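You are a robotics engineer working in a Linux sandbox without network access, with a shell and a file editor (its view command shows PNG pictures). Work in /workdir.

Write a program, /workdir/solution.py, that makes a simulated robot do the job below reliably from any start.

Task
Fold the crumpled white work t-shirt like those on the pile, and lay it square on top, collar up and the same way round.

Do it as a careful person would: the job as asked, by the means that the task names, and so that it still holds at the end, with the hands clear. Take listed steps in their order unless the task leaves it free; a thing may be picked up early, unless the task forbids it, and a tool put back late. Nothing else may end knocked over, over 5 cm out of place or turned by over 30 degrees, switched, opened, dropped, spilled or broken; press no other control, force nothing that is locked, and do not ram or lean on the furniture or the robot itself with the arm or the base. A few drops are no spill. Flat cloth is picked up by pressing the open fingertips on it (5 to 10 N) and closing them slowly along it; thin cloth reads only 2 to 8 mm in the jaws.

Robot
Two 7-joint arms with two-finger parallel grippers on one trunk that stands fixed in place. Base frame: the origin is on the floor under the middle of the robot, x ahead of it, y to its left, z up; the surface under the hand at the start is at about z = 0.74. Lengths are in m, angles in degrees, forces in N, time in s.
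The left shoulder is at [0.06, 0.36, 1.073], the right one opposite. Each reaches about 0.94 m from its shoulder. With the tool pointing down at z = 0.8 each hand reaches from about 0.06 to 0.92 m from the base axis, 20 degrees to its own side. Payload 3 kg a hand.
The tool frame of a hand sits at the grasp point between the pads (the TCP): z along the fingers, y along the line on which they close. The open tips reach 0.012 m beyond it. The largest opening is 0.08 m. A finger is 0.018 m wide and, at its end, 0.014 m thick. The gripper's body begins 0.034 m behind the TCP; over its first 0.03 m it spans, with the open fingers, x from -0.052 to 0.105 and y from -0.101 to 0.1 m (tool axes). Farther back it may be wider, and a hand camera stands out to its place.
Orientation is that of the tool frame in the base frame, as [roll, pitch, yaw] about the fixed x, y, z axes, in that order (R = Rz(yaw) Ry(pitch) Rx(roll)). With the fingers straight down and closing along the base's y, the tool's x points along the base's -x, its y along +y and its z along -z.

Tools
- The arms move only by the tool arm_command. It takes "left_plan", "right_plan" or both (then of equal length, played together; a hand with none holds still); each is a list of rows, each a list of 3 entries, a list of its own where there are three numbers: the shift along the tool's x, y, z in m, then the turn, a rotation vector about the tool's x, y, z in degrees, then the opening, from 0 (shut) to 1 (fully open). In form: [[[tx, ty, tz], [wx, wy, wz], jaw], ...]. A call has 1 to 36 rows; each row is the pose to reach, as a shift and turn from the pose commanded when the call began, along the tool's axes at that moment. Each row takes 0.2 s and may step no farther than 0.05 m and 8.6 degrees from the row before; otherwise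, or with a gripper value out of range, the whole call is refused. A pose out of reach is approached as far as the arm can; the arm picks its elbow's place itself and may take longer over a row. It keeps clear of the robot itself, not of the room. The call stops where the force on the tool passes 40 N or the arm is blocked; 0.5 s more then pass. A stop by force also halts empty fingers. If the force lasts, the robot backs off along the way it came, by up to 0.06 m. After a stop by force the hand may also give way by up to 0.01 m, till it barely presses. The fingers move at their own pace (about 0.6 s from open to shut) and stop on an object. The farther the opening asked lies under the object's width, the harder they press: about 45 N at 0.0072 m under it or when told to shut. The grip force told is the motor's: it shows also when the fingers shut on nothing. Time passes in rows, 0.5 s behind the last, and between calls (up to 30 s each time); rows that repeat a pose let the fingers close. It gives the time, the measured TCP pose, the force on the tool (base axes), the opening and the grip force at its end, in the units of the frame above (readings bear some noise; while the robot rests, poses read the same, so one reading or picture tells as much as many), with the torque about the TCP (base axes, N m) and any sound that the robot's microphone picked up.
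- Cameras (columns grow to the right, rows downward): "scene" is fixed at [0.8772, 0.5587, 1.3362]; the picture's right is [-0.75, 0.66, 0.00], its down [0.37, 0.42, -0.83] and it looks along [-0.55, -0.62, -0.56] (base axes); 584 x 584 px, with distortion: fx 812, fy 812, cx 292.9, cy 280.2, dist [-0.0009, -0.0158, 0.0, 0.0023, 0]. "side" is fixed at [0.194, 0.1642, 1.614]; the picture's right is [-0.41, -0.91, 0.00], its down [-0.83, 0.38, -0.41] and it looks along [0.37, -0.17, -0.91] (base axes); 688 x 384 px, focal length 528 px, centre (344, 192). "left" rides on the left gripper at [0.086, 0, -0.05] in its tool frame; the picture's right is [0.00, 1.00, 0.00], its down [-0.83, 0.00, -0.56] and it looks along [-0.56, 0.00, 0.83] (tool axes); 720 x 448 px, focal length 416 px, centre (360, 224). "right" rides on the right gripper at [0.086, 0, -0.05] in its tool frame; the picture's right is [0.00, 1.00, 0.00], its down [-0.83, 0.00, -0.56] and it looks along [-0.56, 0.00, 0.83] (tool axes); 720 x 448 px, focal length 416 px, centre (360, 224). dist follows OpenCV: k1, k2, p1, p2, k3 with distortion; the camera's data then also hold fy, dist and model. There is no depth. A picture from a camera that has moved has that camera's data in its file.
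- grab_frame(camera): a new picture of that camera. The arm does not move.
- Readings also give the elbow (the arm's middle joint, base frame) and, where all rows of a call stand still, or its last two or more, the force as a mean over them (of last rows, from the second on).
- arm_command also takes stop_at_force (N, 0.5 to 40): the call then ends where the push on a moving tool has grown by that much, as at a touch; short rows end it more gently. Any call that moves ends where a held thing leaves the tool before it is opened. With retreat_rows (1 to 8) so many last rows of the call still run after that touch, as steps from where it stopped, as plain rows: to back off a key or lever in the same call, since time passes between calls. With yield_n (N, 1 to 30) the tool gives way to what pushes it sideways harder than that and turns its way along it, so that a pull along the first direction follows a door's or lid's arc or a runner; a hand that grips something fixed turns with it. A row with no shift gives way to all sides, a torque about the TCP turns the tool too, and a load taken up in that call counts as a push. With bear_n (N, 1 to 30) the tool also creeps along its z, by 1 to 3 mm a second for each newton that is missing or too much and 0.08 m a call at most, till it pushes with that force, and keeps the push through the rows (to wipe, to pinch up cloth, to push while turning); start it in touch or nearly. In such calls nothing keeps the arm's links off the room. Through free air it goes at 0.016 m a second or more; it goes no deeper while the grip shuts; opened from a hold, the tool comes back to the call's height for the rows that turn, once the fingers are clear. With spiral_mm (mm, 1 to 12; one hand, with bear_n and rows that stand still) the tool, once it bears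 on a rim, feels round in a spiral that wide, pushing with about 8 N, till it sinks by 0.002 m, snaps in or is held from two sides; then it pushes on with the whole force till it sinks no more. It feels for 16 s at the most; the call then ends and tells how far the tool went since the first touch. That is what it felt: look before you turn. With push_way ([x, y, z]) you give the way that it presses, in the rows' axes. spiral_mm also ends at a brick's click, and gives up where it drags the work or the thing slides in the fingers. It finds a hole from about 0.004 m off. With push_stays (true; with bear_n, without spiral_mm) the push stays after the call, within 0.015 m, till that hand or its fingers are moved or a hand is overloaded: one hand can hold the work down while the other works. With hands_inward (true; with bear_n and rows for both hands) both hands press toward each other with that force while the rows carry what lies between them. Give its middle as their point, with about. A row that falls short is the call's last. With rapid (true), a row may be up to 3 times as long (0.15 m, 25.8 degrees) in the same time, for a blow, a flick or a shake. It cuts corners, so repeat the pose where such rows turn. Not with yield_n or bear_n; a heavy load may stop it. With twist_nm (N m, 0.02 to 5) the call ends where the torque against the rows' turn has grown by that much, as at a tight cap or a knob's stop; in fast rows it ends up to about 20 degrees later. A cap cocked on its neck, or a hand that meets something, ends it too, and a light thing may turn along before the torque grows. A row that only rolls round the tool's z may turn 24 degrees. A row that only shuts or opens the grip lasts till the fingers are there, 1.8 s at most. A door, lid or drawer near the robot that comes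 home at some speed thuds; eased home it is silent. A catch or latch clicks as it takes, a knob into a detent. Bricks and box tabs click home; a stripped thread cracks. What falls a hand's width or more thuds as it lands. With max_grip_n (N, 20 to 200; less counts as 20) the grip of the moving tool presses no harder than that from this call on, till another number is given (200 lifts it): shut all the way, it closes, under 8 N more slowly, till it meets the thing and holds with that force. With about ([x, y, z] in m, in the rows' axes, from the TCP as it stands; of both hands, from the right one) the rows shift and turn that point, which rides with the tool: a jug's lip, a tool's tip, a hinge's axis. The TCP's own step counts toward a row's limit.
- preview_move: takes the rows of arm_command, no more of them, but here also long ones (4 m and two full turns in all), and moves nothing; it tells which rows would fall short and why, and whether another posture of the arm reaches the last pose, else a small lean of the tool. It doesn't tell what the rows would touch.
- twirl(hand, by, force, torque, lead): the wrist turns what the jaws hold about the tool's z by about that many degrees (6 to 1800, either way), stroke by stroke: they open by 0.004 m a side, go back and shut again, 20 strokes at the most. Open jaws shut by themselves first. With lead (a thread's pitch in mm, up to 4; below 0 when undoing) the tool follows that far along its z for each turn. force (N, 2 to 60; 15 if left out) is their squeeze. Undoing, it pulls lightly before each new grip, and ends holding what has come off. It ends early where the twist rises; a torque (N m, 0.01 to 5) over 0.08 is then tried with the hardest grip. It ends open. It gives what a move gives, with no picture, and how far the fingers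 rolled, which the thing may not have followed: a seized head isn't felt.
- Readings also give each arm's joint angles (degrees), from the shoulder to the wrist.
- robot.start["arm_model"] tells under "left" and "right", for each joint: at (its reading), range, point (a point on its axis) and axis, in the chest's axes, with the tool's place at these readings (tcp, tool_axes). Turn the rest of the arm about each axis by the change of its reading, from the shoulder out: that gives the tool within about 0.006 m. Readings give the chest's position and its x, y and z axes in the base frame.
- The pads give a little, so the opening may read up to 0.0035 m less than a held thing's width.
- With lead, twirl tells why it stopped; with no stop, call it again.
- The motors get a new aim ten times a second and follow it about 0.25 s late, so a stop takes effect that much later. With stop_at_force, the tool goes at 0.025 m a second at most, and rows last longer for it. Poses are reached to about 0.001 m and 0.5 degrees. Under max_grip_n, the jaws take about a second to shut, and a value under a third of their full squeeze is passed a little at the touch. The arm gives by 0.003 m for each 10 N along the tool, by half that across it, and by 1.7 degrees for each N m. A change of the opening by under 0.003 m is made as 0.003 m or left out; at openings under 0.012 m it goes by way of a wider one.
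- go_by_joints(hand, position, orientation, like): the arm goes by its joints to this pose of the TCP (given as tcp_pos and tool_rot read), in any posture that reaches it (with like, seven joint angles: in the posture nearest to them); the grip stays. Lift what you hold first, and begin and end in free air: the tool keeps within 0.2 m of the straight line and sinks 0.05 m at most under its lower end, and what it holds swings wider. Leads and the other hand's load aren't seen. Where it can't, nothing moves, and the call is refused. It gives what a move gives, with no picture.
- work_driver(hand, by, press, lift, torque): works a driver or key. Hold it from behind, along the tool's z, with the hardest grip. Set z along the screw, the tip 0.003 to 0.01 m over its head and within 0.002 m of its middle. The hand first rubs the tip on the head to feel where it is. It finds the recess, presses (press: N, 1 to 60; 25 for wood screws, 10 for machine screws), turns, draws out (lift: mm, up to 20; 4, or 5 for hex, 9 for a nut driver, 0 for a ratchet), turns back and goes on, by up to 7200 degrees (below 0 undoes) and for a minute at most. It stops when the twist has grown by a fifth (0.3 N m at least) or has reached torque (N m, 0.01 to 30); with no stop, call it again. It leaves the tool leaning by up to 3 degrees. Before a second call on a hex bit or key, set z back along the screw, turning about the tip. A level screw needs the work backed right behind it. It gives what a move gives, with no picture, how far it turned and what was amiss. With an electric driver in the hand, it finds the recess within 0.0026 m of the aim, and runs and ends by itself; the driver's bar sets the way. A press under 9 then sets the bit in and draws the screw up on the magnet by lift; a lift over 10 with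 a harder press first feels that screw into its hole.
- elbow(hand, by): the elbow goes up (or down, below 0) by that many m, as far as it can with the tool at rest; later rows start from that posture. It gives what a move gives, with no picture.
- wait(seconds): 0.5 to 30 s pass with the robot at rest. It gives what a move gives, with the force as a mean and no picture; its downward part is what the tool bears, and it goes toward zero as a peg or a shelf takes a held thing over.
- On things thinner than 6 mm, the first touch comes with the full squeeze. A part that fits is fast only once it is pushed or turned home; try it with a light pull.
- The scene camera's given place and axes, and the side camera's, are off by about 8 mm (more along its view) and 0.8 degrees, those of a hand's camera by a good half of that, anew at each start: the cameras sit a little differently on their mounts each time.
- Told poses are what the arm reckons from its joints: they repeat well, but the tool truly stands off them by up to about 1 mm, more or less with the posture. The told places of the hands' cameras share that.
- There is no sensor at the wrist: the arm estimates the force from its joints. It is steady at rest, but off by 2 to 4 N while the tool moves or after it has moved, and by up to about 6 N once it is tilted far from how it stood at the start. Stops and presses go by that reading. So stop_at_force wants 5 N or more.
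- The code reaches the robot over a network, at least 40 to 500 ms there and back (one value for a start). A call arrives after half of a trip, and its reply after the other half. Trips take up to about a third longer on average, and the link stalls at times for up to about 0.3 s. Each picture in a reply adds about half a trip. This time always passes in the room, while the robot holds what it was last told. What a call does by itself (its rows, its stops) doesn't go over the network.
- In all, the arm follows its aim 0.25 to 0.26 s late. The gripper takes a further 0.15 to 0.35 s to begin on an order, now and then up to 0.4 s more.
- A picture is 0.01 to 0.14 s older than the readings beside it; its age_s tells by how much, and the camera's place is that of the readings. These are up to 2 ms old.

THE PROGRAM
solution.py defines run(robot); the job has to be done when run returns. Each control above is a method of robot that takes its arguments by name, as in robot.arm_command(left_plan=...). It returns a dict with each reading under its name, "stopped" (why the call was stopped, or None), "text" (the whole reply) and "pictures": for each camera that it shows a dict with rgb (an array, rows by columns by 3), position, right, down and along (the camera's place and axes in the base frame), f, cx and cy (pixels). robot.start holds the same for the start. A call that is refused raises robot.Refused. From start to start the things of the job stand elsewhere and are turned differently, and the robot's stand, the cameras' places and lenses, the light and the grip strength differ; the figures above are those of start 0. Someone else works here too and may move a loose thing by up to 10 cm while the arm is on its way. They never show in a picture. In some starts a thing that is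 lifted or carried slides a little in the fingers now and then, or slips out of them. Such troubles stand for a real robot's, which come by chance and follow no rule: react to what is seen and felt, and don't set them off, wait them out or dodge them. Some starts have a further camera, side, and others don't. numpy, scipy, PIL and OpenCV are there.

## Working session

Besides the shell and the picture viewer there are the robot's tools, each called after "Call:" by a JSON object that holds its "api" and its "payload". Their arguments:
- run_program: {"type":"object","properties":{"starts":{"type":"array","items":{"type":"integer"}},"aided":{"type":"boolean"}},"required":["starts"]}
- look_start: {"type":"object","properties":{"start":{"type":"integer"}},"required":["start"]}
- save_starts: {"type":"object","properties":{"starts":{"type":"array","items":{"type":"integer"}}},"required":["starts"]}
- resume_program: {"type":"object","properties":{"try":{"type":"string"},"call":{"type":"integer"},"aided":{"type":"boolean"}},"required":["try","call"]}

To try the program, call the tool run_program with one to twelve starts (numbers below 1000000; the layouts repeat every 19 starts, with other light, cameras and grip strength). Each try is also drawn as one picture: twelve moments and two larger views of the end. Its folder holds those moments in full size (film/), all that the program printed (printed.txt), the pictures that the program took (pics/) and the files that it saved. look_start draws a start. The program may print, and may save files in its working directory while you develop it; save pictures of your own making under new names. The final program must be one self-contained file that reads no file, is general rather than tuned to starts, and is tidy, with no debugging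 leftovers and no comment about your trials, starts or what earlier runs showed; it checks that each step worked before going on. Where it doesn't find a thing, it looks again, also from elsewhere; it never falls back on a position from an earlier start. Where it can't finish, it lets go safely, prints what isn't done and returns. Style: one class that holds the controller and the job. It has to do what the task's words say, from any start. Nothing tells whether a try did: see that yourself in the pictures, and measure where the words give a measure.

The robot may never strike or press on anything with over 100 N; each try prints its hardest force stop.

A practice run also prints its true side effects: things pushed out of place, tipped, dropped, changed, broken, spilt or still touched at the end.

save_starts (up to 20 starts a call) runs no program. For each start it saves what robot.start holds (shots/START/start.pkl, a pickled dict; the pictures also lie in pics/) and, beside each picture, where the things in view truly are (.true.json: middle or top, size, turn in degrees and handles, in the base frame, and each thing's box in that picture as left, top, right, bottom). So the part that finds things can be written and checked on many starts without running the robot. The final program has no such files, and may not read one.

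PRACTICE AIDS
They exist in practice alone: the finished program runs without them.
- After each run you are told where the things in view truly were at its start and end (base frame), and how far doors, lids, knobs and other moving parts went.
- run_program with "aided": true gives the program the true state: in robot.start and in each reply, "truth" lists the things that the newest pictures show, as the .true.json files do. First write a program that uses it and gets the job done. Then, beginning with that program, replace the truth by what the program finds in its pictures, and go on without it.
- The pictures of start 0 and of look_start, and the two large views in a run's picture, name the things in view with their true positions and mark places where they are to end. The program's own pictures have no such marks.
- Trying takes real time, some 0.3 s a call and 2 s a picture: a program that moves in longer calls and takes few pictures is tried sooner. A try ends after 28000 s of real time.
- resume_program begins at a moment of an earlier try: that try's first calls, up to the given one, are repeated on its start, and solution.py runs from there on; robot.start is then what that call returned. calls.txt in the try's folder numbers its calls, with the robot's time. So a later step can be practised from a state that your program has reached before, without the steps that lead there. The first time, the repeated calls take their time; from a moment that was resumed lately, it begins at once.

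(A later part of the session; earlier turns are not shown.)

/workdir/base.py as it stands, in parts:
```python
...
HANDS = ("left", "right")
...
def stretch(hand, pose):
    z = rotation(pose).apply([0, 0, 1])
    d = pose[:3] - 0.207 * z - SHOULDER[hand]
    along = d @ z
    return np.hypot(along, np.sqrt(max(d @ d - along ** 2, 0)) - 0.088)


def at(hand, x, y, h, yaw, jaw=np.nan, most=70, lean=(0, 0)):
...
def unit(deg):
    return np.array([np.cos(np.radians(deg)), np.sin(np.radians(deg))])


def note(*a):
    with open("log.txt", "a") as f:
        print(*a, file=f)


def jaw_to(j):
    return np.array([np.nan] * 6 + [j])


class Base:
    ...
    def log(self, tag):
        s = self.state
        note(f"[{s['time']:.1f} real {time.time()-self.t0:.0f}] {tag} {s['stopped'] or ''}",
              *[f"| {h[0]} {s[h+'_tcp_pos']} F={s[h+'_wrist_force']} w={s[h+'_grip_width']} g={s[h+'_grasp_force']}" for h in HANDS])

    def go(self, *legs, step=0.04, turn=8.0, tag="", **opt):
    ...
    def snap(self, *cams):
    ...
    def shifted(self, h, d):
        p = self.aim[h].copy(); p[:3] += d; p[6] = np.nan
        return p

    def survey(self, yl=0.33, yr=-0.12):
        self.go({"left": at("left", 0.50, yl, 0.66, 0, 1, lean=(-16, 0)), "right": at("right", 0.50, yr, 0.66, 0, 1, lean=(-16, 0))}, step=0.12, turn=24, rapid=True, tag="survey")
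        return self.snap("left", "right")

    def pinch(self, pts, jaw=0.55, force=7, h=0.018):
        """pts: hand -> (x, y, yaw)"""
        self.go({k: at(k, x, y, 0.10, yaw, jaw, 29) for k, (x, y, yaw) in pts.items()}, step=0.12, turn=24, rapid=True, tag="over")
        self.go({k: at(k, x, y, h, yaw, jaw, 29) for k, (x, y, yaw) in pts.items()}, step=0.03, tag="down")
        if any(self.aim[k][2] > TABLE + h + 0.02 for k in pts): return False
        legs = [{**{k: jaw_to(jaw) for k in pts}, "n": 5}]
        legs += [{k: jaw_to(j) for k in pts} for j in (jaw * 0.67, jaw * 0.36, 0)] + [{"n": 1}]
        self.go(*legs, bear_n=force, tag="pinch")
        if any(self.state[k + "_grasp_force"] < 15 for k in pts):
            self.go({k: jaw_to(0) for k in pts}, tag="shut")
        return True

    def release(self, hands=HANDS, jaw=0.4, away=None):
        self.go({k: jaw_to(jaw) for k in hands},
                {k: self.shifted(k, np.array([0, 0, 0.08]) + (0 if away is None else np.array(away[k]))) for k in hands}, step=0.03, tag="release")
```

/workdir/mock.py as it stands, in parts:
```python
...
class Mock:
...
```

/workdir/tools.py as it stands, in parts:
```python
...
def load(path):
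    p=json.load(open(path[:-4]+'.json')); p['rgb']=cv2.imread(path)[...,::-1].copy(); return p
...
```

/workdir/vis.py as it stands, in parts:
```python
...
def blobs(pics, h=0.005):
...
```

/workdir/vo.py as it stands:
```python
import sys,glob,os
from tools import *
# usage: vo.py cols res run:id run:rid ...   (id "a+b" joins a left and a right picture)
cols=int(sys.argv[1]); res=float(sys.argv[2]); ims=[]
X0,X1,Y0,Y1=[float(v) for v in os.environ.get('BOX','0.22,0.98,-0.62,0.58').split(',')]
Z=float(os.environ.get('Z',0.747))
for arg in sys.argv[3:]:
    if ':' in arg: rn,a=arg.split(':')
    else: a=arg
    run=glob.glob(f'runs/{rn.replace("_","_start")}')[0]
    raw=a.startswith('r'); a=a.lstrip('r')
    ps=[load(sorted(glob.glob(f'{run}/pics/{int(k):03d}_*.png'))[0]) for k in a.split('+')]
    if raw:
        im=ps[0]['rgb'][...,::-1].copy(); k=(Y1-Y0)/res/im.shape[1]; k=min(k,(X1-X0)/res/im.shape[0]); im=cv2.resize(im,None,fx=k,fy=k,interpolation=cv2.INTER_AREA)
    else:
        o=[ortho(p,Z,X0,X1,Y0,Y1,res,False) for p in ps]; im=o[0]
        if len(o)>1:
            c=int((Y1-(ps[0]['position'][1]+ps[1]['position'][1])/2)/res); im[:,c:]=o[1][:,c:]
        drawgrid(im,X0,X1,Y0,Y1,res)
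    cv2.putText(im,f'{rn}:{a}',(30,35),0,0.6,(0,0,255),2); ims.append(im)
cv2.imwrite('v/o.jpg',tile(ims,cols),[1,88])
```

```bash
cd /workdir; d=$(ls -d runs/*_start3 | tail -1); ls $d; sed 's/ F=[^|]*//g; s/real [0-9]*//' $d/log.txt | grep -v truth | grep -v "survey  \|back  \|out  \|up  " | cut -c1-230
```

```text
calls.txt
film
film.png
log.txt
pics
printed.txt
solution.py
CROSS 0 0.44 10
[4.8 ] over  | l [0.6526, 0.1692, 0.9399]| r [0.3927, 0.1696, 0.9402]
[5.9 ] down  | l [0.6533, 0.17, 0.8307]| r [0.3933, 0.1706, 0.8301]
CROSS 0 0.44 0
[15.4 ] over  | l [0.6526, 0.1703, 0.9392]| r [0.3931, 0.1702, 0.9404]
[16.6 ] down  | l [0.6526, 0.1693, 0.8302]| r [0.3921, 0.1707, 0.8303]
CROSS 15 0.4 10
[24.6 ] over  | l [0.7129, 0.2098, 0.9404]| r [0.4633, 0.1423, 0.9402]
[26.0 ] down  | l [0.7137, 0.2099, 0.8299]| r [0.4622, 0.1433, 0.83]
CROSS 25 0.38 10
[34.0 ] over  | l [0.7419, 0.25, 0.9411]| r [0.506, 0.1406, 0.9396]
[35.3 ] down  | l [0.7412, 0.2509, 0.8295]| r [0.5064, 0.1406, 0.8301]
CROSS 25 0.38 0
[44.6 ] over  | l [0.7408, 0.2515, 0.9401]| r [0.5056, 0.1403, 0.94]
[46.5 ] down  | l [0.7415, 0.2501, 0.8309]| r [0.5051, 0.1403, 0.8307]
CROSS 25 0.38 20
[54.7 ] over  | l [0.7398, 0.2504, 0.9396]| r [0.5052, 0.1414, 0.9398]
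[56.6 ] down  | l [0.7421, 0.2504, 0.8305]| r [0.5066, 0.1407, 0.8301]
PILE 0.469 -0.594
[64.0 ] turn  | l [0.5814, 0.0305, 1.1994]| r [0.5801, -0.23, 1.1998]
   t 0 dy 0.116 [ 37. -54.] [ 0. 10.]
[66.9 ] lay  | l [0.6543, -0.3482, 1.1694]| r [0.6547, -0.6079, 1.1702]
   t 0.25 dy 0.04 [ 30. -57.] [ 0. 10.]
[68.5 ] lay  | l [0.5647, -0.4243, 1.0802]| r [0.5652, -0.6841, 1.0793]
   t 0.5 dy 0.0 [ 20. -50.] [ 0. 10.]
[70.1 ] lay  | l [0.4754, -0.4647, 0.9905]| r [0.4748, -0.7239, 0.9907]
   t 0.75 dy 0.0 [  8. -30.] [ 0. 10.]
[72.2 ] lay  | l [0.3851, -0.4629, 0.9007]| r [0.3857, -0.7235, 0.8998]
   t 1 dy 0.0 [  4. -23.] [ 0. 10.]
[74.3 ] lay  | l [0.2955, -0.4643, 0.8093]| r [0.2952, -0.7241, 0.8101]
   SHORT left [0.296, -0.464, 0.909] [0.295, -0.465, 0.878, -90.0, 3.565, -22.502, 0.0] [47.5, 77.8, 58.4, 51.0, -64.5, 52.2, 3.0]
PILE 0.569 -0.494
[85.3 ] turn  | l [0.581, 0.032, 1.1991]| r [0.5798, -0.228, 1.1994]
   t 0 dy 0.116 [ 43. -48.] [ 0. 10.]
[88.6 ] lay  | l [0.7549, -0.2476, 1.1697]| r [0.7553, -0.5071, 1.1711]
   t 0.25 dy 0.012 [ 37. -53.] [ 0. 10.]
[90.9 ] lay  | l [0.6647, -0.3518, 1.0807]| r [0.6661, -0.6112, 1.0794]
   t 0.5 dy 0.0 [ 14. -30.] [ 0. 10.]
[93.2 ] lay  | l [0.5751, -0.3644, 0.9902]| r [0.575, -0.6246, 0.9896]
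   t 0.75 dy 0.0 [  3. -15.] [ 0. 10.]
[95.3 ] lay  | l [0.4852, -0.364, 0.8988]| r [0.4847, -0.6243, 0.8998]
   t 1 dy 0.0 [ -0. -10.] [ 0. 10.]
[97.5 ] lay  | l [0.3944, -0.3645, 0.8112]| r [0.3949, -0.6242, 0.8102]
PILE 0.419 -0.394
[106.4 ] turn  | l [0.581, 0.0308, 1.1991]| r [0.5802, -0.2285, 1.2002]
   t 0 dy 0.0 [ 12. -24.] [ 0. 10.]
[108.7 ] lay  | l [0.6043, -0.2652, 1.1702]| r [0.605, -0.5262, 1.1691]
   t 0.25 dy 0.0 [ -0. -10.] [ 0. 10.]
[110.3 ] lay  | l [0.5154, -0.2622, 1.0808]| r [0.515, -0.5226, 1.0801]
   t 0.5 dy 0.0 [ -0. -10.] [ 0. 10.]
[111.6 ] lay  | l [0.425, -0.2639, 0.9894]| r [0.4244, -0.5239, 0.9899]
   t 0.75 dy 0.0 [ -0. -10.] [ 0. 10.]
[113.1 ] lay  | l [0.3351, -0.2649, 0.9001]| r [0.3352, -0.5239, 0.9001]
   t 1 dy 0.0 [ -0. -10.] [-10.  19.]
[114.6 ] lay  | l [0.2447, -0.2641, 0.8098]| r [0.245, -0.5236, 0.8095]
PILE 0.419 -0.544
[124.7 ] turn  | l [0.5803, 0.0291, 1.2001]| r [0.5809, -0.2281, 1.1997]
   t 0 dy 0.028 [ 33. -55.] [ 0. 10.]
[128.5 ] lay  | l [0.6042, -0.3869, 1.1706]| r [0.6049, -0.6459, 1.1703]
   t 0.25 dy 0.0 [ 16. -38.] [ 0. 10.]
[130.6 ] lay  | l [0.517, -0.4131, 1.0795]| r [0.5158, -0.6745, 1.0799]
   t 0.5 dy 0.0 [  5. -21.] [ 0. 10.]
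[132.1 ] lay  | l [0.4236, -0.4142, 0.9901]| r [0.4247, -0.6741, 0.9901]
   t 0.75 dy 0.0 [ -0. -10.] [ 0. 10.]
[134.2 ] lay  | l [0.335, -0.4143, 0.9001]| r [0.3354, -0.6737, 0.9007]
   t 1 dy 0.0 [ -0. -10.] [ 0. 10.]
   SHORT left [0.245, -0.414, 0.81] [0.331, -0.414, 0.896, -90.0, -0.0, -10.0, 0.0] [41.0, 83.0, 78.3, 49.6, -76.9, 75.6, -0.8]
   SHORT right [0.245, -0.674, 0.81] [0.312, -0.674, 0.878, 90.0, 0.0, 10.0, 0.0] [-94.1, 0.5, 41.3, 150.1, 9.4, 38.0, -150.7]
[136.9 ] lay  | l [0.3313, -0.4141, 0.896]| r [0.3124, -0.6743, 0.8779]
PILE 0.569 -0.394
[144.8 ] turn  | l [0.5804, 0.0296, 1.2001]| r [0.5798, -0.2298, 1.2013]
   t 0 dy 0.016 [ 43. -48.] [ 0. 10.]
[147.4 ] lay  | l [0.7552, -0.2483, 1.1696]| r [0.7559, -0.509, 1.1695]
   t 0.25 dy 0.0 [ 16. -27.] [ 0. 10.]
[149.1 ] lay  | l [0.6654, -0.2631, 1.0799]| r [0.6644, -0.5226, 1.0796]
   t 0.5 dy 0.0 [ -0. -10.] [ 0. 10.]
[150.5 ] lay  | l [0.575, -0.2636, 0.9905]| r [0.5754, -0.5239, 0.9907]
   t 0.75 dy 0.0 [ -0. -10.] [ 0. 10.]
[151.8 ] lay  | l [0.4851, -0.2643, 0.9]| r [0.4849, -0.5247, 0.8994]
   t 1 dy 0.0 [ -0. -10.] [ 0. 10.]
[153.2 ] lay  | l [0.395, -0.2643, 0.8097]| r [0.3947, -0.5239, 0.81]
PILE 0.469 -0.444
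[161.9 ] turn  | l [0.5806, 0.031, 1.2001]| r [0.5805, -0.2285, 1.1992]
   t 0 dy 0.0 [ 28. -41.] [ 0. 10.]
[165.1 ] lay  | l [0.6541, -0.3143, 1.1701]| r [0.6553, -0.571, 1.1696]
   t 0.25 dy 0.0 [  8. -21.] [ 0. 10.]
[166.5 ] lay  | l [0.5672, -0.313, 1.0817]| r [0.5642, -0.5741, 1.0798]
   t 0.5 dy 0.0 [ -0. -10.] [ 0. 10.]
   SHORT left [0.475, -0.314, 0.99] [0.56, -0.313, 1.076, -89.822, 8.18, -21.049, 0.0] [21.7, 75.6, 90.7, 49.3, -80.6, 77.3, -17.9]
   SHORT right [0.475, -0.574, 0.99] [0.542, -0.577, 1.058, 90.0, 0.0, 10.0, 0.0] [-127.8, -52.8, 80.0, 115.0, 56.6, 91.6, -153.8]
[168.1 ] lay  | l [0.5605, -0.3132, 1.0757]| r [0.5421, -0.5772, 1.058]
   t 0.75 dy 0.0 [ -0. -10.] [ 0. 10.]
   SHORT left [0.385, -0.314, 0.9] [0.497, -0.314, 1.011, -89.958, 5.548, -16.823, 0.0] [15.7, 78.8, 90.5, 66.3, -83.3, 77.5, -7.3]
   SHORT right [0.385, -0.574, 0.9] [0.474, -0.576, 0.99, 90.0, 0.0, 10.0, 0.0] [-121.6, -55.2, 79.5, 131.2, 60.1, 84.4, -162.1]
[169.3 ] lay  | l [0.4969, -0.3135, 1.0113]| r [0.4744, -0.5759, 0.9899]
   t 1 dy 0.0 [ -0. -10.] [ 0. 10.]
   SHORT left [0.295, -0.314, 0.81] [0.491, -0.313, 1.006, -89.946, 5.071, -16.517, 0.0] [15.4, 79.0, 90.3, 67.2, -83.0, 77.5, -6.7]
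   SHORT right [0.295, -0.574, 0.81] [0.452, -0.576, 0.968, 90.0, 0.0, 10.0, 0.0] [-120.5, -56.0, 80.0, 135.7, 61.6, 82.3, -164.9]
[170.2 ] lay  | l [0.4912, -0.3132, 1.0063]| r [0.4521, -0.5756, 0.9681]
   SHORT left [0.491, -0.313, 1.106] [0.49, -0.313, 1.026, -89.946, 5.071, -16.517, 0.0] [15.9, 77.5, 90.9, 66.0, -81.8, 78.8, -7.2]
   SHORT right [0.452, -0.576, 1.068] [0.452, -0.576, 1.001, 90.0, 0.0, 10.0, 0.0] [-119.2, -55.8, 75.6, 133.9, 58.5, 85.6, -163.6]
```

```bash
cd /workdir; cat base.py | sed -n 1,60p; grep -h "hem\|spread\|span" runs/005_start3/printed.txt runs/005_start4/printed.txt | cut -c1-200; grep -h "pinch\|shake\|lift" runs/005_start[34]/printed.txt | cut -c1-200 | head -12
```

```text
import time
import numpy as np
import cv2
from scipy.spatial.transform import Rotation as Rot

HANDS = ("left", "right")
DOWN = Rot.from_matrix(np.diag([-1.0, 1.0, -1.0]))
TABLE = 0.74
SHOULDER = {"left": np.array([0.06, 0.36, 1.073]), "right": np.array([0.06, -0.36, 1.073])}


def rotation(pose):
    """pose: x, y, z, yaw, lean of the fingertips toward x, toward y, jaw"""
    return Rot.from_rotvec([pose[5], -pose[4], 0], degrees=True) * Rot.from_euler("z", pose[3], degrees=True) * DOWN


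def stretch(hand, pose):
    z = rotation(pose).apply([0, 0, 1])
    d = pose[:3] - 0.207 * z - SHOULDER[hand]
    along = d @ z
    return np.hypot(along, np.sqrt(max(d @ d - along ** 2, 0)) - 0.088)


def at(hand, x, y, h, yaw, jaw=np.nan, most=70, lean=(0, 0)):
    pose = np.array([x, y, TABLE + h, yaw, *lean, jaw], float)
    out = (pose[:3] - SHOULDER[hand])[:2]
    out /= np.linalg.norm(out)
    way = 1 if stretch(hand, pose) > 0.5 else -1
    for _ in range(90):
        if 0.24 < stretch(hand, pose) < 0.705 or np.linalg.norm(pose[4:6] + way * out) > most:
            break
        pose[4:6] += way * out
    return pose


def unit(deg):
    return np.array([np.cos(np.radians(deg)), np.sin(np.radians(deg))])


def note(*a):
    with open("log.txt", "a") as f:
        print(*a, file=f)


def jaw_to(j):
    return np.array([np.nan] * 6 + [j])


class Base:
    def __init__(self, robot):
        self.robot = robot
        self.state = robot.start
        self.aim = {}
        self.t0 = time.time()
        for h in HANDS:
            j = min(1.0, self.state[h + "_grip_width"] / 0.08)
            self.aim[h] = np.array([0, 0, 0, 90.0 if h == "right" else -90.0, 0, 0, j if j > 0.17 else 0.0])
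            self.sync(h, True)

    def sync(self, h, force=False):
[25.0 real 372] spread stopped in row 5 (right hand): the force on the tool changed by as much as was asked; the commanded pose now lies on the row's line, as far along as the tool got | l [0.5005, 0.
span 0.5936
[20.2 real 298] spread stopped in row 4 (right hand): the force on the tool changed by as much as was asked; the commanded pose now lies on the row's line, as far along as the tool got | l [0.5004, 0.
span 0.5837
[14.3 real 180] pinch  | l [0.3207, -0.1848, 0.7543] F=[-1.0, 0.0, 7.2] w=0.006 g=4.6 | r [0.7013, -0.22, 0.758] F=[-0.7, 0.9, 6.9] w=0.0072 g=4.8
[20.9 real 314] lift  | l [0.4992, 0.5078, 1.3069] F=[0.2, -1.0, -0.9] w=0.0036 g=28.8 | r [0.4987, -0.0242, 1.2865] F=[-0.5, 0.6, -1.3] w=0.0036 g=28.8
[27.0 real 409] shake  | l [0.4491, 0.5073, 1.3106] F=[0.6, -2.4, -1.0] w=0.0036 g=29.3 | r [0.4493, -0.0882, 1.2903] F=[-1.2, 1.5, -0.3] w=0.0036 g=28.9
[48.9 real 604] pinch  | l [0.4461, 0.5189, 0.7548] F=[0.8, -0.9, 6.1] w=0.0031 g=28.9 | r [0.3102, 0.0261, 0.7545] F=[-0.9, 0.4, 6.7] w=0.0036 g=29.4
[11.1 real 125] pinch  | l [0.3148, -0.1591, 0.7545] F=[-0.7, 0.5, 7.0] w=0.0042 g=19.8 | r [0.7018, -0.1614, 0.7586] F=[-1.1, 0.7, 6.5] w=0.007 g=17.3
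[16.6 real 240] lift  | l [0.4999, 0.5456, 1.3065] F=[-0.8, -0.8, -2.2] w=0.0039 g=19.7 | r [0.4994, 0.0136, 1.2878] F=[0.3, 0.1, 0.8] w=0.0059 g=15.2
[22.4 real 337] shake  | l [0.449, 0.5457, 1.3111] F=[-1.1, -1.5, -0.4] w=0.0039 g=20.4 | r [0.4494, -0.0397, 1.2913] F=[0.0, 1.3, 1.2] w=0.0059 g=15.8
[44.9 real 562] pinch  | l [0.4438, 0.5627, 0.7549] F=[2.5, 0.1, 6.8] w=0.0028 g=19.6 | r [0.3063, 0.0757, 0.7549] F=[1.5, 0.7, 6.7] w=0.0039 g=20.0
[69.0 real 719] pinch  | l [0.7819, -0.0419, 0.7619] F=[-0.6, 1.6, 6.8] w=0.0067 g=2.2 | r [0.552, -0.08, 0.757] F=[-1.6, 0.4, 6.9] w=0.0 g=11.8
[89.8 real 886] pinch  | l [0.5, 0.3291, 1.4002] F=[-0.8, 0.1, -0.9] w=0.0801 g=0.1 | r [0.7021, 0.0979, 0.77] F=[0.3, -0.4, 6.8] w=0.0048 g=19.9
[93.4 real 940] lift  | l [0.5, 0.3291, 1.4001] F=[-0.8, 0.3, -0.6] w=0.0801 g=0.0 | r [0.7011, 0.2674, 1.1983] F=[-2.6, 1.7, 1.5] w=0.0045 g=19.7
```

```bash
cd /workdir; BOX=0.22,0.75,-0.62,-0.18 Z=0.779 python3 vo.py 2 0.0007 005_0:3 005_0:r4; cat shots/0/pics/000_side.true.json | head -c 1500
```

```text
{"time_s": 0.0, "things": [{"name": "white work t-shirt", "centre": [0.578, 0.126, 0.752], "corners": [[0.322, -0.059, 0.742], [0.678, -0.199, 0.742], [0.743, 0.37, 0.749], [0.347, 0.364, 0.742]], "top_z": 0.794, "own_corners": [[0.347, 0.364, 0.742], [0.322, -0.059, 0.742], [0.681, -0.191, 0.757], [0.73, 0.374, 0.741]], "lies_open": 0.55, "neck": [0.73, 0.104, 0.745], "box": [110, 89, 435, 384]}, {"name": "folded white t-shirt", "centre": [0.469, -0.394, 0.769], "size": [0.286, 0.372, 0.02], "yaw": -89.0, "tilt": 0, "foot_top_z": [0.76, 0.779], "box": [466, 101, 684, 245]}, {"name": "folded white t-shirt", "centre": [0.486, -0.389, 0.749], "size": [0.286, 0.372, 0.02], "yaw": -91.0, "tilt": 0, "foot_top_z": [0.736, 0.762], "box": [461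, 122, 553, 247]}]}
```

View /workdir/v/o.jpg

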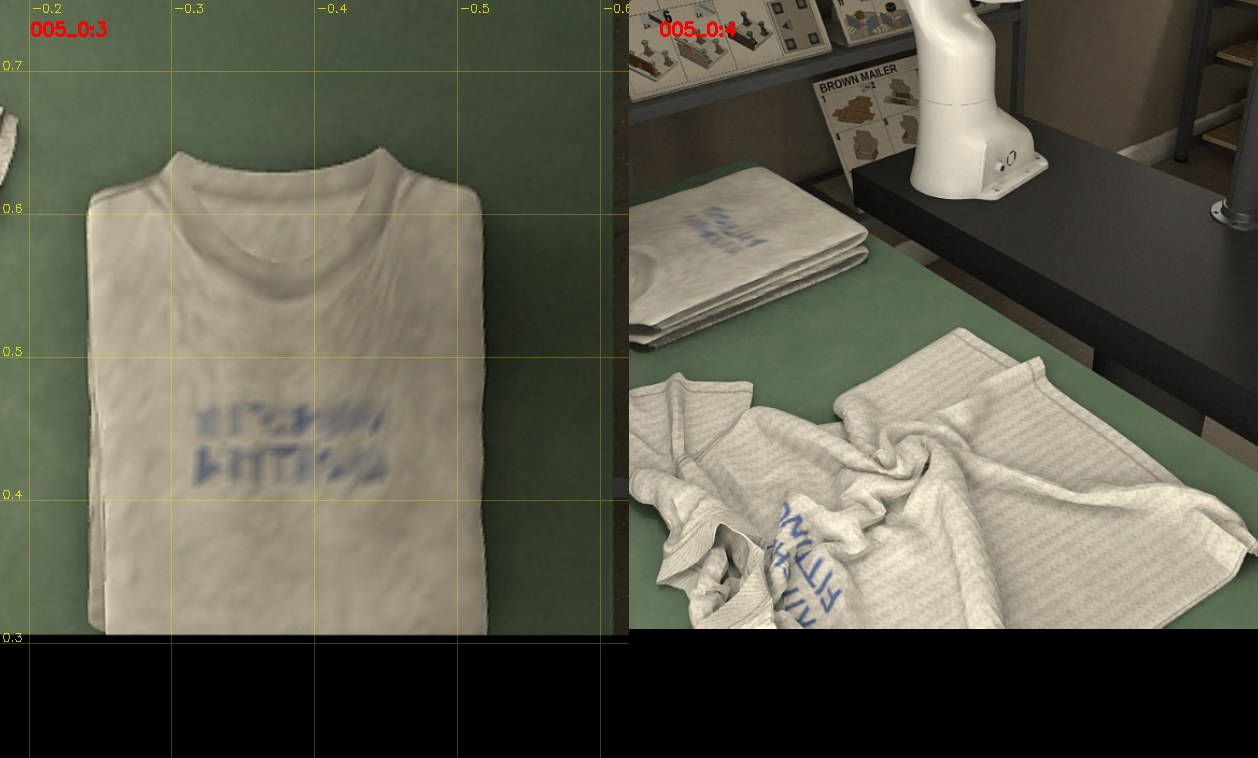

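```bash
cd /workdir; python3 - <<'E'
s=open('base.py').read()
s=s.replace(""" g={s[h+'_grasp_force']}" for h""",""" g={s[h+'_grasp_force']} q={np.round(s[h+'_joint angles']).astype(int).tolist()}" for h""")
a=s.index('    def pinch('); b=s.index('    def release(')
s=s[:a]+'''    def pinch(self, poses, force=7):
        """poses: hand -> pose just above the cloth, with the opening to start from"""
        high = {k: p + [0, 0, 0.085, 0, 0, 0, 0] for k, p in poses.items()}
        self.go(high, step=0.12, turn=24, rapid=True, tag="over")
        self.go(poses, step=0.03, tag="down")
        if any(self.aim[k][2] > p[2] + 0.02 for k, p in poses.items()): return False
        legs = [{**{k: jaw_to(p[6]) for k, p in poses.items()}, "n": 5}]
        legs += [{k: jaw_to(j * p[6]) for k, p in poses.items()} for j in (0.67, 0.36, 0)] + [{"n": 1}]
        self.go(*legs, bear_n=force, tag="pinch")
        return True

'''+s[b:]
open('base.py','w').write(s)
E
cat > exp.py <<'E'

REF = np.array([[0.347, 0.364], [0.322, -0.059], [0.681, -0.191], [0.73, 0.374]])
def frame(b):
    t = [t for t in b.robot.start["truth"] if "work" in t["name"]][0]
    c = np.array(t["own_corners"])[:, :2]
    A = REF - REF.mean(0); B = c - c.mean(0)
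    a = np.arctan2((A[:, 0] * B[:, 1] - A[:, 1] * B[:, 0]).sum(), (A * B).sum())
    R = np.array([[np.cos(a), -np.sin(a)], [np.sin(a), np.cos(a)]])
    return lambda x, y: R @ (np.array([x, y]) - REF.mean(0)) + c.mean(0), np.degrees(a)

def up(b, dz, hands=HANDS):
    return {k: b.shifted(k, [0, 0, dz]) for k in hands}

def look(b):
    p = b.survey(0.30, -0.10)
    bl, table = blobs(p.values())
    return bl[0]

BETA = 12
def z_lay(b, V):
    T, a = frame(b)
    if not b.pinch({"left": at("left", *T(0.334, V["hy"]), 0.018, a - 90, 0.55, 29), "right": at("right", *T(0.712, V["sy"]), 0.02, a + 180, 0.55, 33)}): return False
    u, v = unit(BETA), unit(BETA + 90)
    H = np.array([0.385, 0.46])
    def both(d, h, s, dh=0.015, lean=0):
        return {"left": at("left", *(H + d * u), h + dh, BETA - 180, lean=lean * u), "right": at("right", *(H + d * u - s * v), h, BETA + 90, lean=lean * u)}
    top = 0.55
    b.go(up(b, 0.1), both(0.06, top, 0.53), tag="lift")
    b.go(both(0.06, top, 0.63), step=0.02, tag="spread", stop_at_force=5)
    span = np.linalg.norm((b.aim["left"] - b.aim["right"])[:2]) - 0.012
    note("span", span)
    b.go(*[both(d, top, span) for d in (0.06, 0.01, 0.11, 0.11, -0.02, -0.02, 0.01)], step=0.14, turn=20, rapid=True, tag="shake")
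    W = 0.28; far = 2 * W + V["d"]
    b.go(both(far - top, top, span), {"n": 3}, tag="back")
    b.go(both(far - W, W, span), both(far - W, W - 0.005, span), both(0.03, 0.06, span, 0.005, V["lean"]), both(0, 0.025, span, 0, V["lean"]), step=0.03, tag="lay")
    b.release()
    return True

def pair(c, th, h, span, jaw=np.nan, splay=8, most=70, turn=0, tip=0):
    u = unit(th); w = unit(th - 90)
    return {"left": at("left", *(c + u * span / 2), h, th - 180 + turn, jaw, most, -splay * u + tip * w), "right": at("right", *(c - u * span / 2), h, th - turn, jaw, most, splay * u + tip * w)}

def carry(b, V, pile):
    P = look(b)
    (cx, cy), (w, l), ang = cv2.minAreaRect(P.astype(np.float32))
    th = (ang - BETA + 45) % 90 - 45 + BETA
    u, v = unit(th), unit(th + 90)
    A, B = P @ u, P @ v
    b0 = B.min()
    note("strip", round(th, 1), "len %.3f" % (B.max() - b0), [(round(d, 2), round(A[abs(B - b0 - d) < 0.004].min() - A.min(), 3), round(np.ptp(A[abs(B - b0 - d) < 0.004]), 3)) for d in np.arange(0.06, 0.62, 0.08)])
    s = A[abs(B - b0 - 0.37) < 0.01]
    c = u * (s.min() + s.max()) / 2 + v * (b0 + 0.37)
    span = np.ptp(s) - 2 * V["inset"]; turn = V["turn"]
    if not b.pinch(pair(c, th, 0.024, span, V["jaw"], 8 if turn else 0, turn=turn)): return
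    top = 0.46
    b.go(pair(c, th, 0.08, span, splay=8 if turn else 0, turn=turn), pair(c, th, top, span + 0.004, turn=turn), step=0.035, tag="raise")
    b.snap("scene")
    span += 0.004
    legs = [pair(c + (np.array([0.58, -0.1]) - c) * k / 4, th + (90 - th) * k / 4, top, span, turn=turn) for k in range(1, 5)]
    def over(x, h, tip=0):
        for dy in np.arange(0, 0.3, 0.004):
            p = pair(np.array([x, pile[1] + dy]), 90, h, span, np.nan, 8, min(65, 30 + 200 * (h - 0.07)), turn, tip)
            if stretch("left", p["left"]) < 0.71:
                return p
    far, near = pile[0] + 0.186, pile[0] - 0.186
    b.go(*legs, over(far + 0.015, top), {"n": 4}, step=0.035, tag="carry")
    b.snap("side", "scene")
    legs = [over(far + 0.015 - 0.33 * t, 0.41 - 0.31 * t, V["tip"] * t) for t in (0, 0.15, 0.3, 0.5, 0.75, 1)]
    b.go(*legs, over(near + 0.012, 0.072, V["tip"]), step=0.03, tag="lay")
    b.release()
    b.go({"left": at("left", 0.45, -0.1, 0.35, -90), "right": at("right", 0.45, pile[1] - 0.1, 0.35, 45)}, step=0.1, turn=24, rapid=True, tag="away")
    b.go({"left": at("left", 0.45, 0.2, 0.5, -45), "right": at("right", pile[0] - 0.04, pile[1], 0.55, 0, 1, lean=(-22, 0))}, step=0.1, turn=24, rapid=True, tag="look")
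    b.snap("right", "side", "scene")

D = dict(sy=-0.014, hy=0.018, d=0.0, lean=0, inset=0.015, turn=0, jaw=0.55, tip=0)
VARIANTS = {0.5774: {}, 0.5956: dict(d=0.03, lean=20, tip=20), 0.5449: dict(turn=90, inset=0.008), 0.5087: dict(d=0.03, tip=20, inset=0.022),
            0.4928: dict(lean=20, turn=90, inset=0.008, d=0.015), 0.4613: dict(sy=-0.005, d=0.015, inset=0.01, tip=20), 0.437: dict(sy=-0.022, lean=20, jaw=0.8),
            0.5733: dict(hy=0.03, d=0.015, jaw=0.8, inset=0.02, tip=20), 0.4973: dict(hy=0.008, d=0.03, jaw=0.4), 0.4827: dict(d=0.015, lean=20, jaw=0.4, tip=20, inset=0.01),
            0.5178: dict(d=0.015, turn=90, inset=0.015, jaw=0.7), 0.6414: dict(d=0.015, inset=0.03, tip=20)}

def run(robot):
    b = Base(robot)
    V = {**D, **VARIANTS[robot.start["left_tcp_pos"][0]]}
    note(V)
    b.survey(0.25, -0.3)
    pile = max([t for t in robot.start["truth"] if "folded" in t["name"]], key=lambda t: t["centre"][2])["centre"]
    if z_lay(b, V):
        carry(b, V, pile)
E
cat base.py vis.py exp.py > solution.py
cat > mockx.py <<'E'
import sys,importlib.util,numpy as np,json,glob,mock
spec=importlib.util.spec_from_file_location('sol','/workdir/solution.py'); m=importlib.util.module_from_spec(spec); spec.loader.exec_module(m)
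m.note=lambda *a:None
def look(b):
    b.survey(0.3,-0.1); A,B=np.meshgrid(np.arange(0,.28,.002),np.arange(-.63,.02,.002)); return np.array([.385,.46])+A.reshape(-1,1)*m.unit(12)+B.reshape(-1,1)*m.unit(102)
m.look=look
for n in sys.argv[1:]:
    print('START',n); r=mock.Mock(int(n)); r.start['truth']=sum([json.load(open(f))['things'] for f in glob.glob(f'shots/{n}/pics/*.true.json')],[]); m.run(r); print(r.st['time'])
E
python3 mockx.py 0 1 2 3 4 5 6 7 8 10 11 12 2>&1 | head -70
```

```text
START 0
51.4
START 1
52.0
START 2
51.4
START 3
52.8
START 4
52.2
START 5
51.99999999999999
START 6
51.199999999999996
START 7
51.6
START 8
51.4
START 10
51.99999999999999
START 11
51.4
START 12
52.6
```

Call:
{"api": "run_program", "payload": {"starts": [0,1,2,3,4,5,6,7,8,10,11,12], "aided": true}}

```text
start 0: the program ran to its end; ended at 78 s after 30 calls; force stops 0; side effects: none; picture: runs/007_start0/film.png
truly, at the start (base frame, m): white work t-shirt middle [0.578, 0.126, 0.752], its own corners (two of the hem, then the upper outer ends) [[0.347, 0.364, 0.742], [0.322, -0.059, 0.742], [0.681, -0.191, 0.757], [0.73, 0.374, 0.741]], the middle of its top edge [0.73, 0.104, 0.745], 55% lying open; folded white t-shirt middle [0.469, -0.394, 0.769], turned -89.0 degrees; folded white t-shirt middle [0.486, -0.389, 0.749], turned -91.0 degrees
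truly, at the end (base frame, m): white work t-shirt middle [0.475, -0.398, 0.787], its own corners (two of the hem, then the upper outer ends) [[0.552, -0.219, 0.742], [0.486, -0.53, 0.755], [0.578, -0.482, 0.789], [0.652, -0.304, 0.775]], the middle of its top edge [0.663, -0.444, 0.741], 39% lying open

start 1: the program ran to its end; ended at 76 s after 30 calls; force stops 0; side effects: none; picture: runs/007_start1/film.png
truly, at the start (base frame, m): white work t-shirt middle [0.666, 0.024, 0.752], its own corners (two of the hem, then the upper outer ends) [[0.43, 0.258, 0.742], [0.412, -0.166, 0.742], [0.774, -0.291, 0.757], [0.813, 0.274, 0.741]], the middle of its top edge [0.819, 0.005, 0.745], 55% lying open; folded white t-shirt middle [0.569, -0.494, 0.769], turned -89.0 degrees; folded white t-shirt middle [0.586, -0.489, 0.749], turned -91.0 degrees
truly, at the end (base frame, m): white work t-shirt middle [0.575, -0.478, 0.786], its own corners (two of the hem, then the upper outer ends) [[0.661, -0.326, 0.742], [0.636, -0.62, 0.781], [0.674, -0.587, 0.782], [0.674, -0.241, 0.742]], the middle of its top edge [0.77, -0.521, 0.754], 39% lying open

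start 2: the program ran to its end; ended at 87 s after 30 calls; force stops 0; side effects: none; picture: runs/007_start2/film.png
truly, at the start (base frame, m): white work t-shirt middle [0.604, 0.107, 0.752], its own corners (two of the hem, then the upper outer ends) [[0.34, 0.309, 0.742], [0.377, -0.114, 0.742], [0.75, -0.192, 0.757], [0.718, 0.373, 0.741]], the middle of its top edge [0.758, 0.107, 0.745], 55% lying open; folded white t-shirt middle [0.519, -0.444, 0.769], turned -89.0 degrees; folded white t-shirt middle [0.536, -0.439, 0.749], turned -91.0 degrees
truly, at the end (base frame, m): white work t-shirt middle [0.532, -0.467, 0.789], its own corners (two of the hem, then the upper outer ends) [[0.605, -0.328, 0.781], [0.552, -0.591, 0.76], [0.616, -0.542, 0.78], [0.687, -0.334, 0.767]], the middle of its top edge [0.719, -0.524, 0.773], 38% lying open

start 3: the program ran to its end; ended at 79 s after 30 calls; force stops 0; side effects: none; picture: runs/007_start3/film.png
truly, at the start (base frame, m): white work t-shirt middle [0.567, -0.074, 0.752], its own corners (two of the hem, then the upper outer ends) [[0.334, 0.163, 0.742], [0.31, -0.261, 0.742], [0.669, -0.391, 0.757], [0.717, 0.173, 0.741]], the middle of its top edge [0.719, -0.096, 0.745], 55% lying open; folded white t-shirt middle [0.469, -0.594, 0.769], turned -89.0 degrees; folded white t-shirt middle [0.486, -0.589, 0.749], turned -91.0 degrees
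truly, at the end (base frame, m): white work t-shirt middle [0.487, -0.561, 0.785], its own corners (two of the hem, then the upper outer ends) [[0.553, -0.448, 0.757], [0.528, -0.64, 0.781], [0.576, -0.662, 0.791], [0.634, -0.362, 0.741]], the middle of its top edge [0.675, -0.619, 0.767], 40% lying open

start 4: the program ran to its end; ended at 75 s after 30 calls; force stops 0; side effects: none; picture: runs/007_start4/film.png
truly, at the start (base frame, m): white work t-shirt middle [0.546, -0.019, 0.752], its own corners (two of the hem, then the upper outer ends) [[0.286, 0.188, 0.742], [0.315, -0.236, 0.742], [0.687, -0.32, 0.757], [0.664, 0.246, 0.741]], the middle of its top edge [0.699, -0.022, 0.745], 55% lying open; folded white t-shirt middle [0.469, -0.544, 0.769], turned -89.0 degrees; folded white t-shirt middle [0.486, -0.539, 0.749], turned -91.0 degrees
truly, at the end (base frame, m): white work t-shirt middle [0.45, -0.53, 0.785], its own corners (two of the hem, then the upper outer ends) [[0.568, -0.406, 0.781], [0.536, -0.696, 0.742], [0.561, -0.658, 0.792], [0.573, -0.451, 0.78]], the middle of its top edge [0.645, -0.505, 0.781], 38% lying open

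start 5: the program ran to its end; ended at 70 s after 30 calls; force stops 0; side effects: none; picture: runs/007_start5/film.png
truly, at the start (base frame, m): white work t-shirt middle [0.554, 0.088, 0.752], its own corners (two of the hem, then the upper outer ends) [[0.28, 0.275, 0.742], [0.34, -0.145, 0.742], [0.718, -0.202, 0.757], [0.653, 0.361, 0.741]], the middle of its top edge [0.707, 0.097, 0.745], 55% lying open; folded white t-shirt middle [0.469, -0.444, 0.769], turned -89.0 degrees; folded white t-shirt middle [0.486, -0.439, 0.749], turned -91.0 degrees
truly, at the end (base frame, m): white work t-shirt middle [0.459, -0.436, 0.787], its own corners (two of the hem, then the upper outer ends) [[0.562, -0.296, 0.767], [0.54, -0.589, 0.741], [0.573, -0.554, 0.78], [0.605, -0.368, 0.781]], the middle of its top edge [0.648, -0.428, 0.781], 37% lying open

start 6: the program ran to its end; ended at 75 s after 30 calls; force stops 0; side effects: none; picture: runs/007_start6/film.png
truly, at the start (base frame, m): white work t-shirt middle [0.545, 0.146, 0.752], its own corners (two of the hem, then the upper outer ends) [[0.339, 0.406, 0.742], [0.271, -0.013, 0.742], [0.615, -0.18, 0.757], [0.721, 0.377, 0.741]], the middle of its top edge [0.694, 0.109, 0.745], 55% lying open; folded white t-shirt middle [0.419, -0.394, 0.769], turned -89.0 degrees; folded white t-shirt middle [0.436, -0.389, 0.749], turned -91.0 degrees
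truly, at the end (base frame, m): white work t-shirt middle [0.391, -0.389, 0.79], its own corners (two of the hem, then the upper outer ends) [[0.52, -0.333, 0.786], [0.468, -0.55, 0.778], [0.512, -0.479, 0.783], [0.495, -0.411, 0.781]], the middle of its top edge [0.589, -0.346, 0.781], 34% lying open

start 7: the program ran to its end; ended at 80 s after 30 calls; force stops 0; side effects: none; picture: runs/007_start7/film.png
truly, at the start (base frame, m): white work t-shirt middle [0.649, 0.069, 0.752], its own corners (two of the hem, then the upper outer ends) [[0.398, 0.289, 0.742], [0.407, -0.136, 0.742], [0.776, -0.239, 0.757], [0.78, 0.328, 0.741]], the middle of its top edge [0.802, 0.059, 0.746], 55% lying open; folded white t-shirt middle [0.569, -0.444, 0.769], turned -89.0 degrees; folded white t-shirt middle [0.586, -0.439, 0.749], turned -91.0 degrees
truly, at the end (base frame, m): white work t-shirt middle [0.557, -0.435, 0.787], its own corners (two of the hem, then the upper outer ends) [[0.659, -0.255, 0.744], [0.64, -0.586, 0.742], [0.65, -0.511, 0.783], [0.691, -0.373, 0.78]], the middle of its top edge [0.762, -0.455, 0.783], 37% lying open

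start 8: the program ran to its end; ended at 80 s after 30 calls; force stops 0; side effects: none; picture: runs/007_start8/film.png
truly, at the start (base frame, m): white work t-shirt middle [0.659, 0.081, 0.752], its own corners (two of the hem, then the upper outer ends) [[0.405, 0.296, 0.742], [0.422, -0.128, 0.742], [0.792, -0.224, 0.757], [0.785, 0.343, 0.741]], the middle of its top edge [0.812, 0.074, 0.745], 55% lying open; folded white t-shirt middle [0.569, -0.444, 0.769], turned -89.0 degrees; folded white t-shirt middle [0.586, -0.439, 0.749], turned -91.0 degrees
truly, at the end (base frame, m): white work t-shirt middle [0.581, -0.423, 0.785], its own corners (two of the hem, then the upper outer ends) [[0.687, -0.252, 0.742], [0.648, -0.515, 0.781], [0.675, -0.582, 0.778], [0.709, -0.265, 0.757]], the middle of its top edge [0.776, -0.411, 0.786], 39% lying open

start 10: the program ran to its end; ended at 84 s after 30 calls; force stops 0; side effects: none; picture: runs/007_start10/film.png
truly, at the start (base frame, m): white work t-shirt middle [0.537, 0.046, 0.752], its own corners (two of the hem, then the upper outer ends) [[0.305, 0.285, 0.742], [0.28, -0.139, 0.742], [0.639, -0.27, 0.757], [0.688, 0.294, 0.741]], the middle of its top edge [0.689, 0.025, 0.745], 55% lying open; folded white t-shirt middle [0.419, -0.494, 0.769], turned -89.0 degrees; folded white t-shirt middle [0.436, -0.489, 0.749], turned -91.0 degrees
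truly, at the end (base frame, m): white work t-shirt middle [0.473, -0.491, 0.784], its own corners (two of the hem, then the upper outer ends) [[0.513, -0.332, 0.768], [0.512, -0.603, 0.781], [0.526, -0.649, 0.76], [0.594, -0.336, 0.744]], the middle of its top edge [0.652, -0.538, 0.776], 40% lying open

start 11: the program ran to its end; ended at 79 s after 30 calls; force stops 0; side effects: none; picture: runs/007_start11/film.png
truly, at the start (base frame, m): white work t-shirt middle [0.535, 0.09, 0.752], its own corners (two of the hem, then the upper outer ends) [[0.256, 0.272, 0.742], [0.325, -0.147, 0.742], [0.704, -0.197, 0.757], [0.628, 0.365, 0.741]], the middle of its top edge [0.688, 0.103, 0.746], 55% lying open; folded white t-shirt middle [0.419, -0.444, 0.769], turned -89.0 degrees; folded white t-shirt middle [0.436, -0.439, 0.749], turned -91.0 degrees
truly, at the end (base frame, m): white work t-shirt middle [0.414, -0.462, 0.79], its own corners (two of the hem, then the upper outer ends) [[0.499, -0.323, 0.781], [0.409, -0.595, 0.742], [0.502, -0.535, 0.781], [0.571, -0.305, 0.771]], the middle of its top edge [0.624, -0.515, 0.76], 38% lying open

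start 12: the program ran to its end; ended at 82 s after 30 calls; force stops 0; side effects: none; picture: runs/007_start12/film.png
truly, at the start (base frame, m): white work t-shirt middle [0.514, 0.0, 0.752], its own corners (two of the hem, then the upper outer ends) [[0.236, 0.183, 0.742], [0.303, -0.236, 0.742], [0.682, -0.288, 0.757], [0.609, 0.274, 0.741]], the middle of its top edge [0.667, 0.011, 0.745], 55% lying open; folded white t-shirt middle [0.419, -0.544, 0.769], turned -89.0 degrees; folded white t-shirt middle [0.436, -0.539, 0.749], turned -91.0 degrees
truly, at the end (base frame, m): white work t-shirt middle [0.427, -0.543, 0.787], its own corners (two of the hem, then the upper outer ends) [[0.533, -0.393, 0.782], [0.512, -0.686, 0.763], [0.534, -0.687, 0.783], [0.576, -0.428, 0.778]], the middle of its top edge [0.605, -0.508, 0.781], 37% lying open; folded white t-shirt middle [0.419, -0.544, 0.769], turned -89.0 degrees
```

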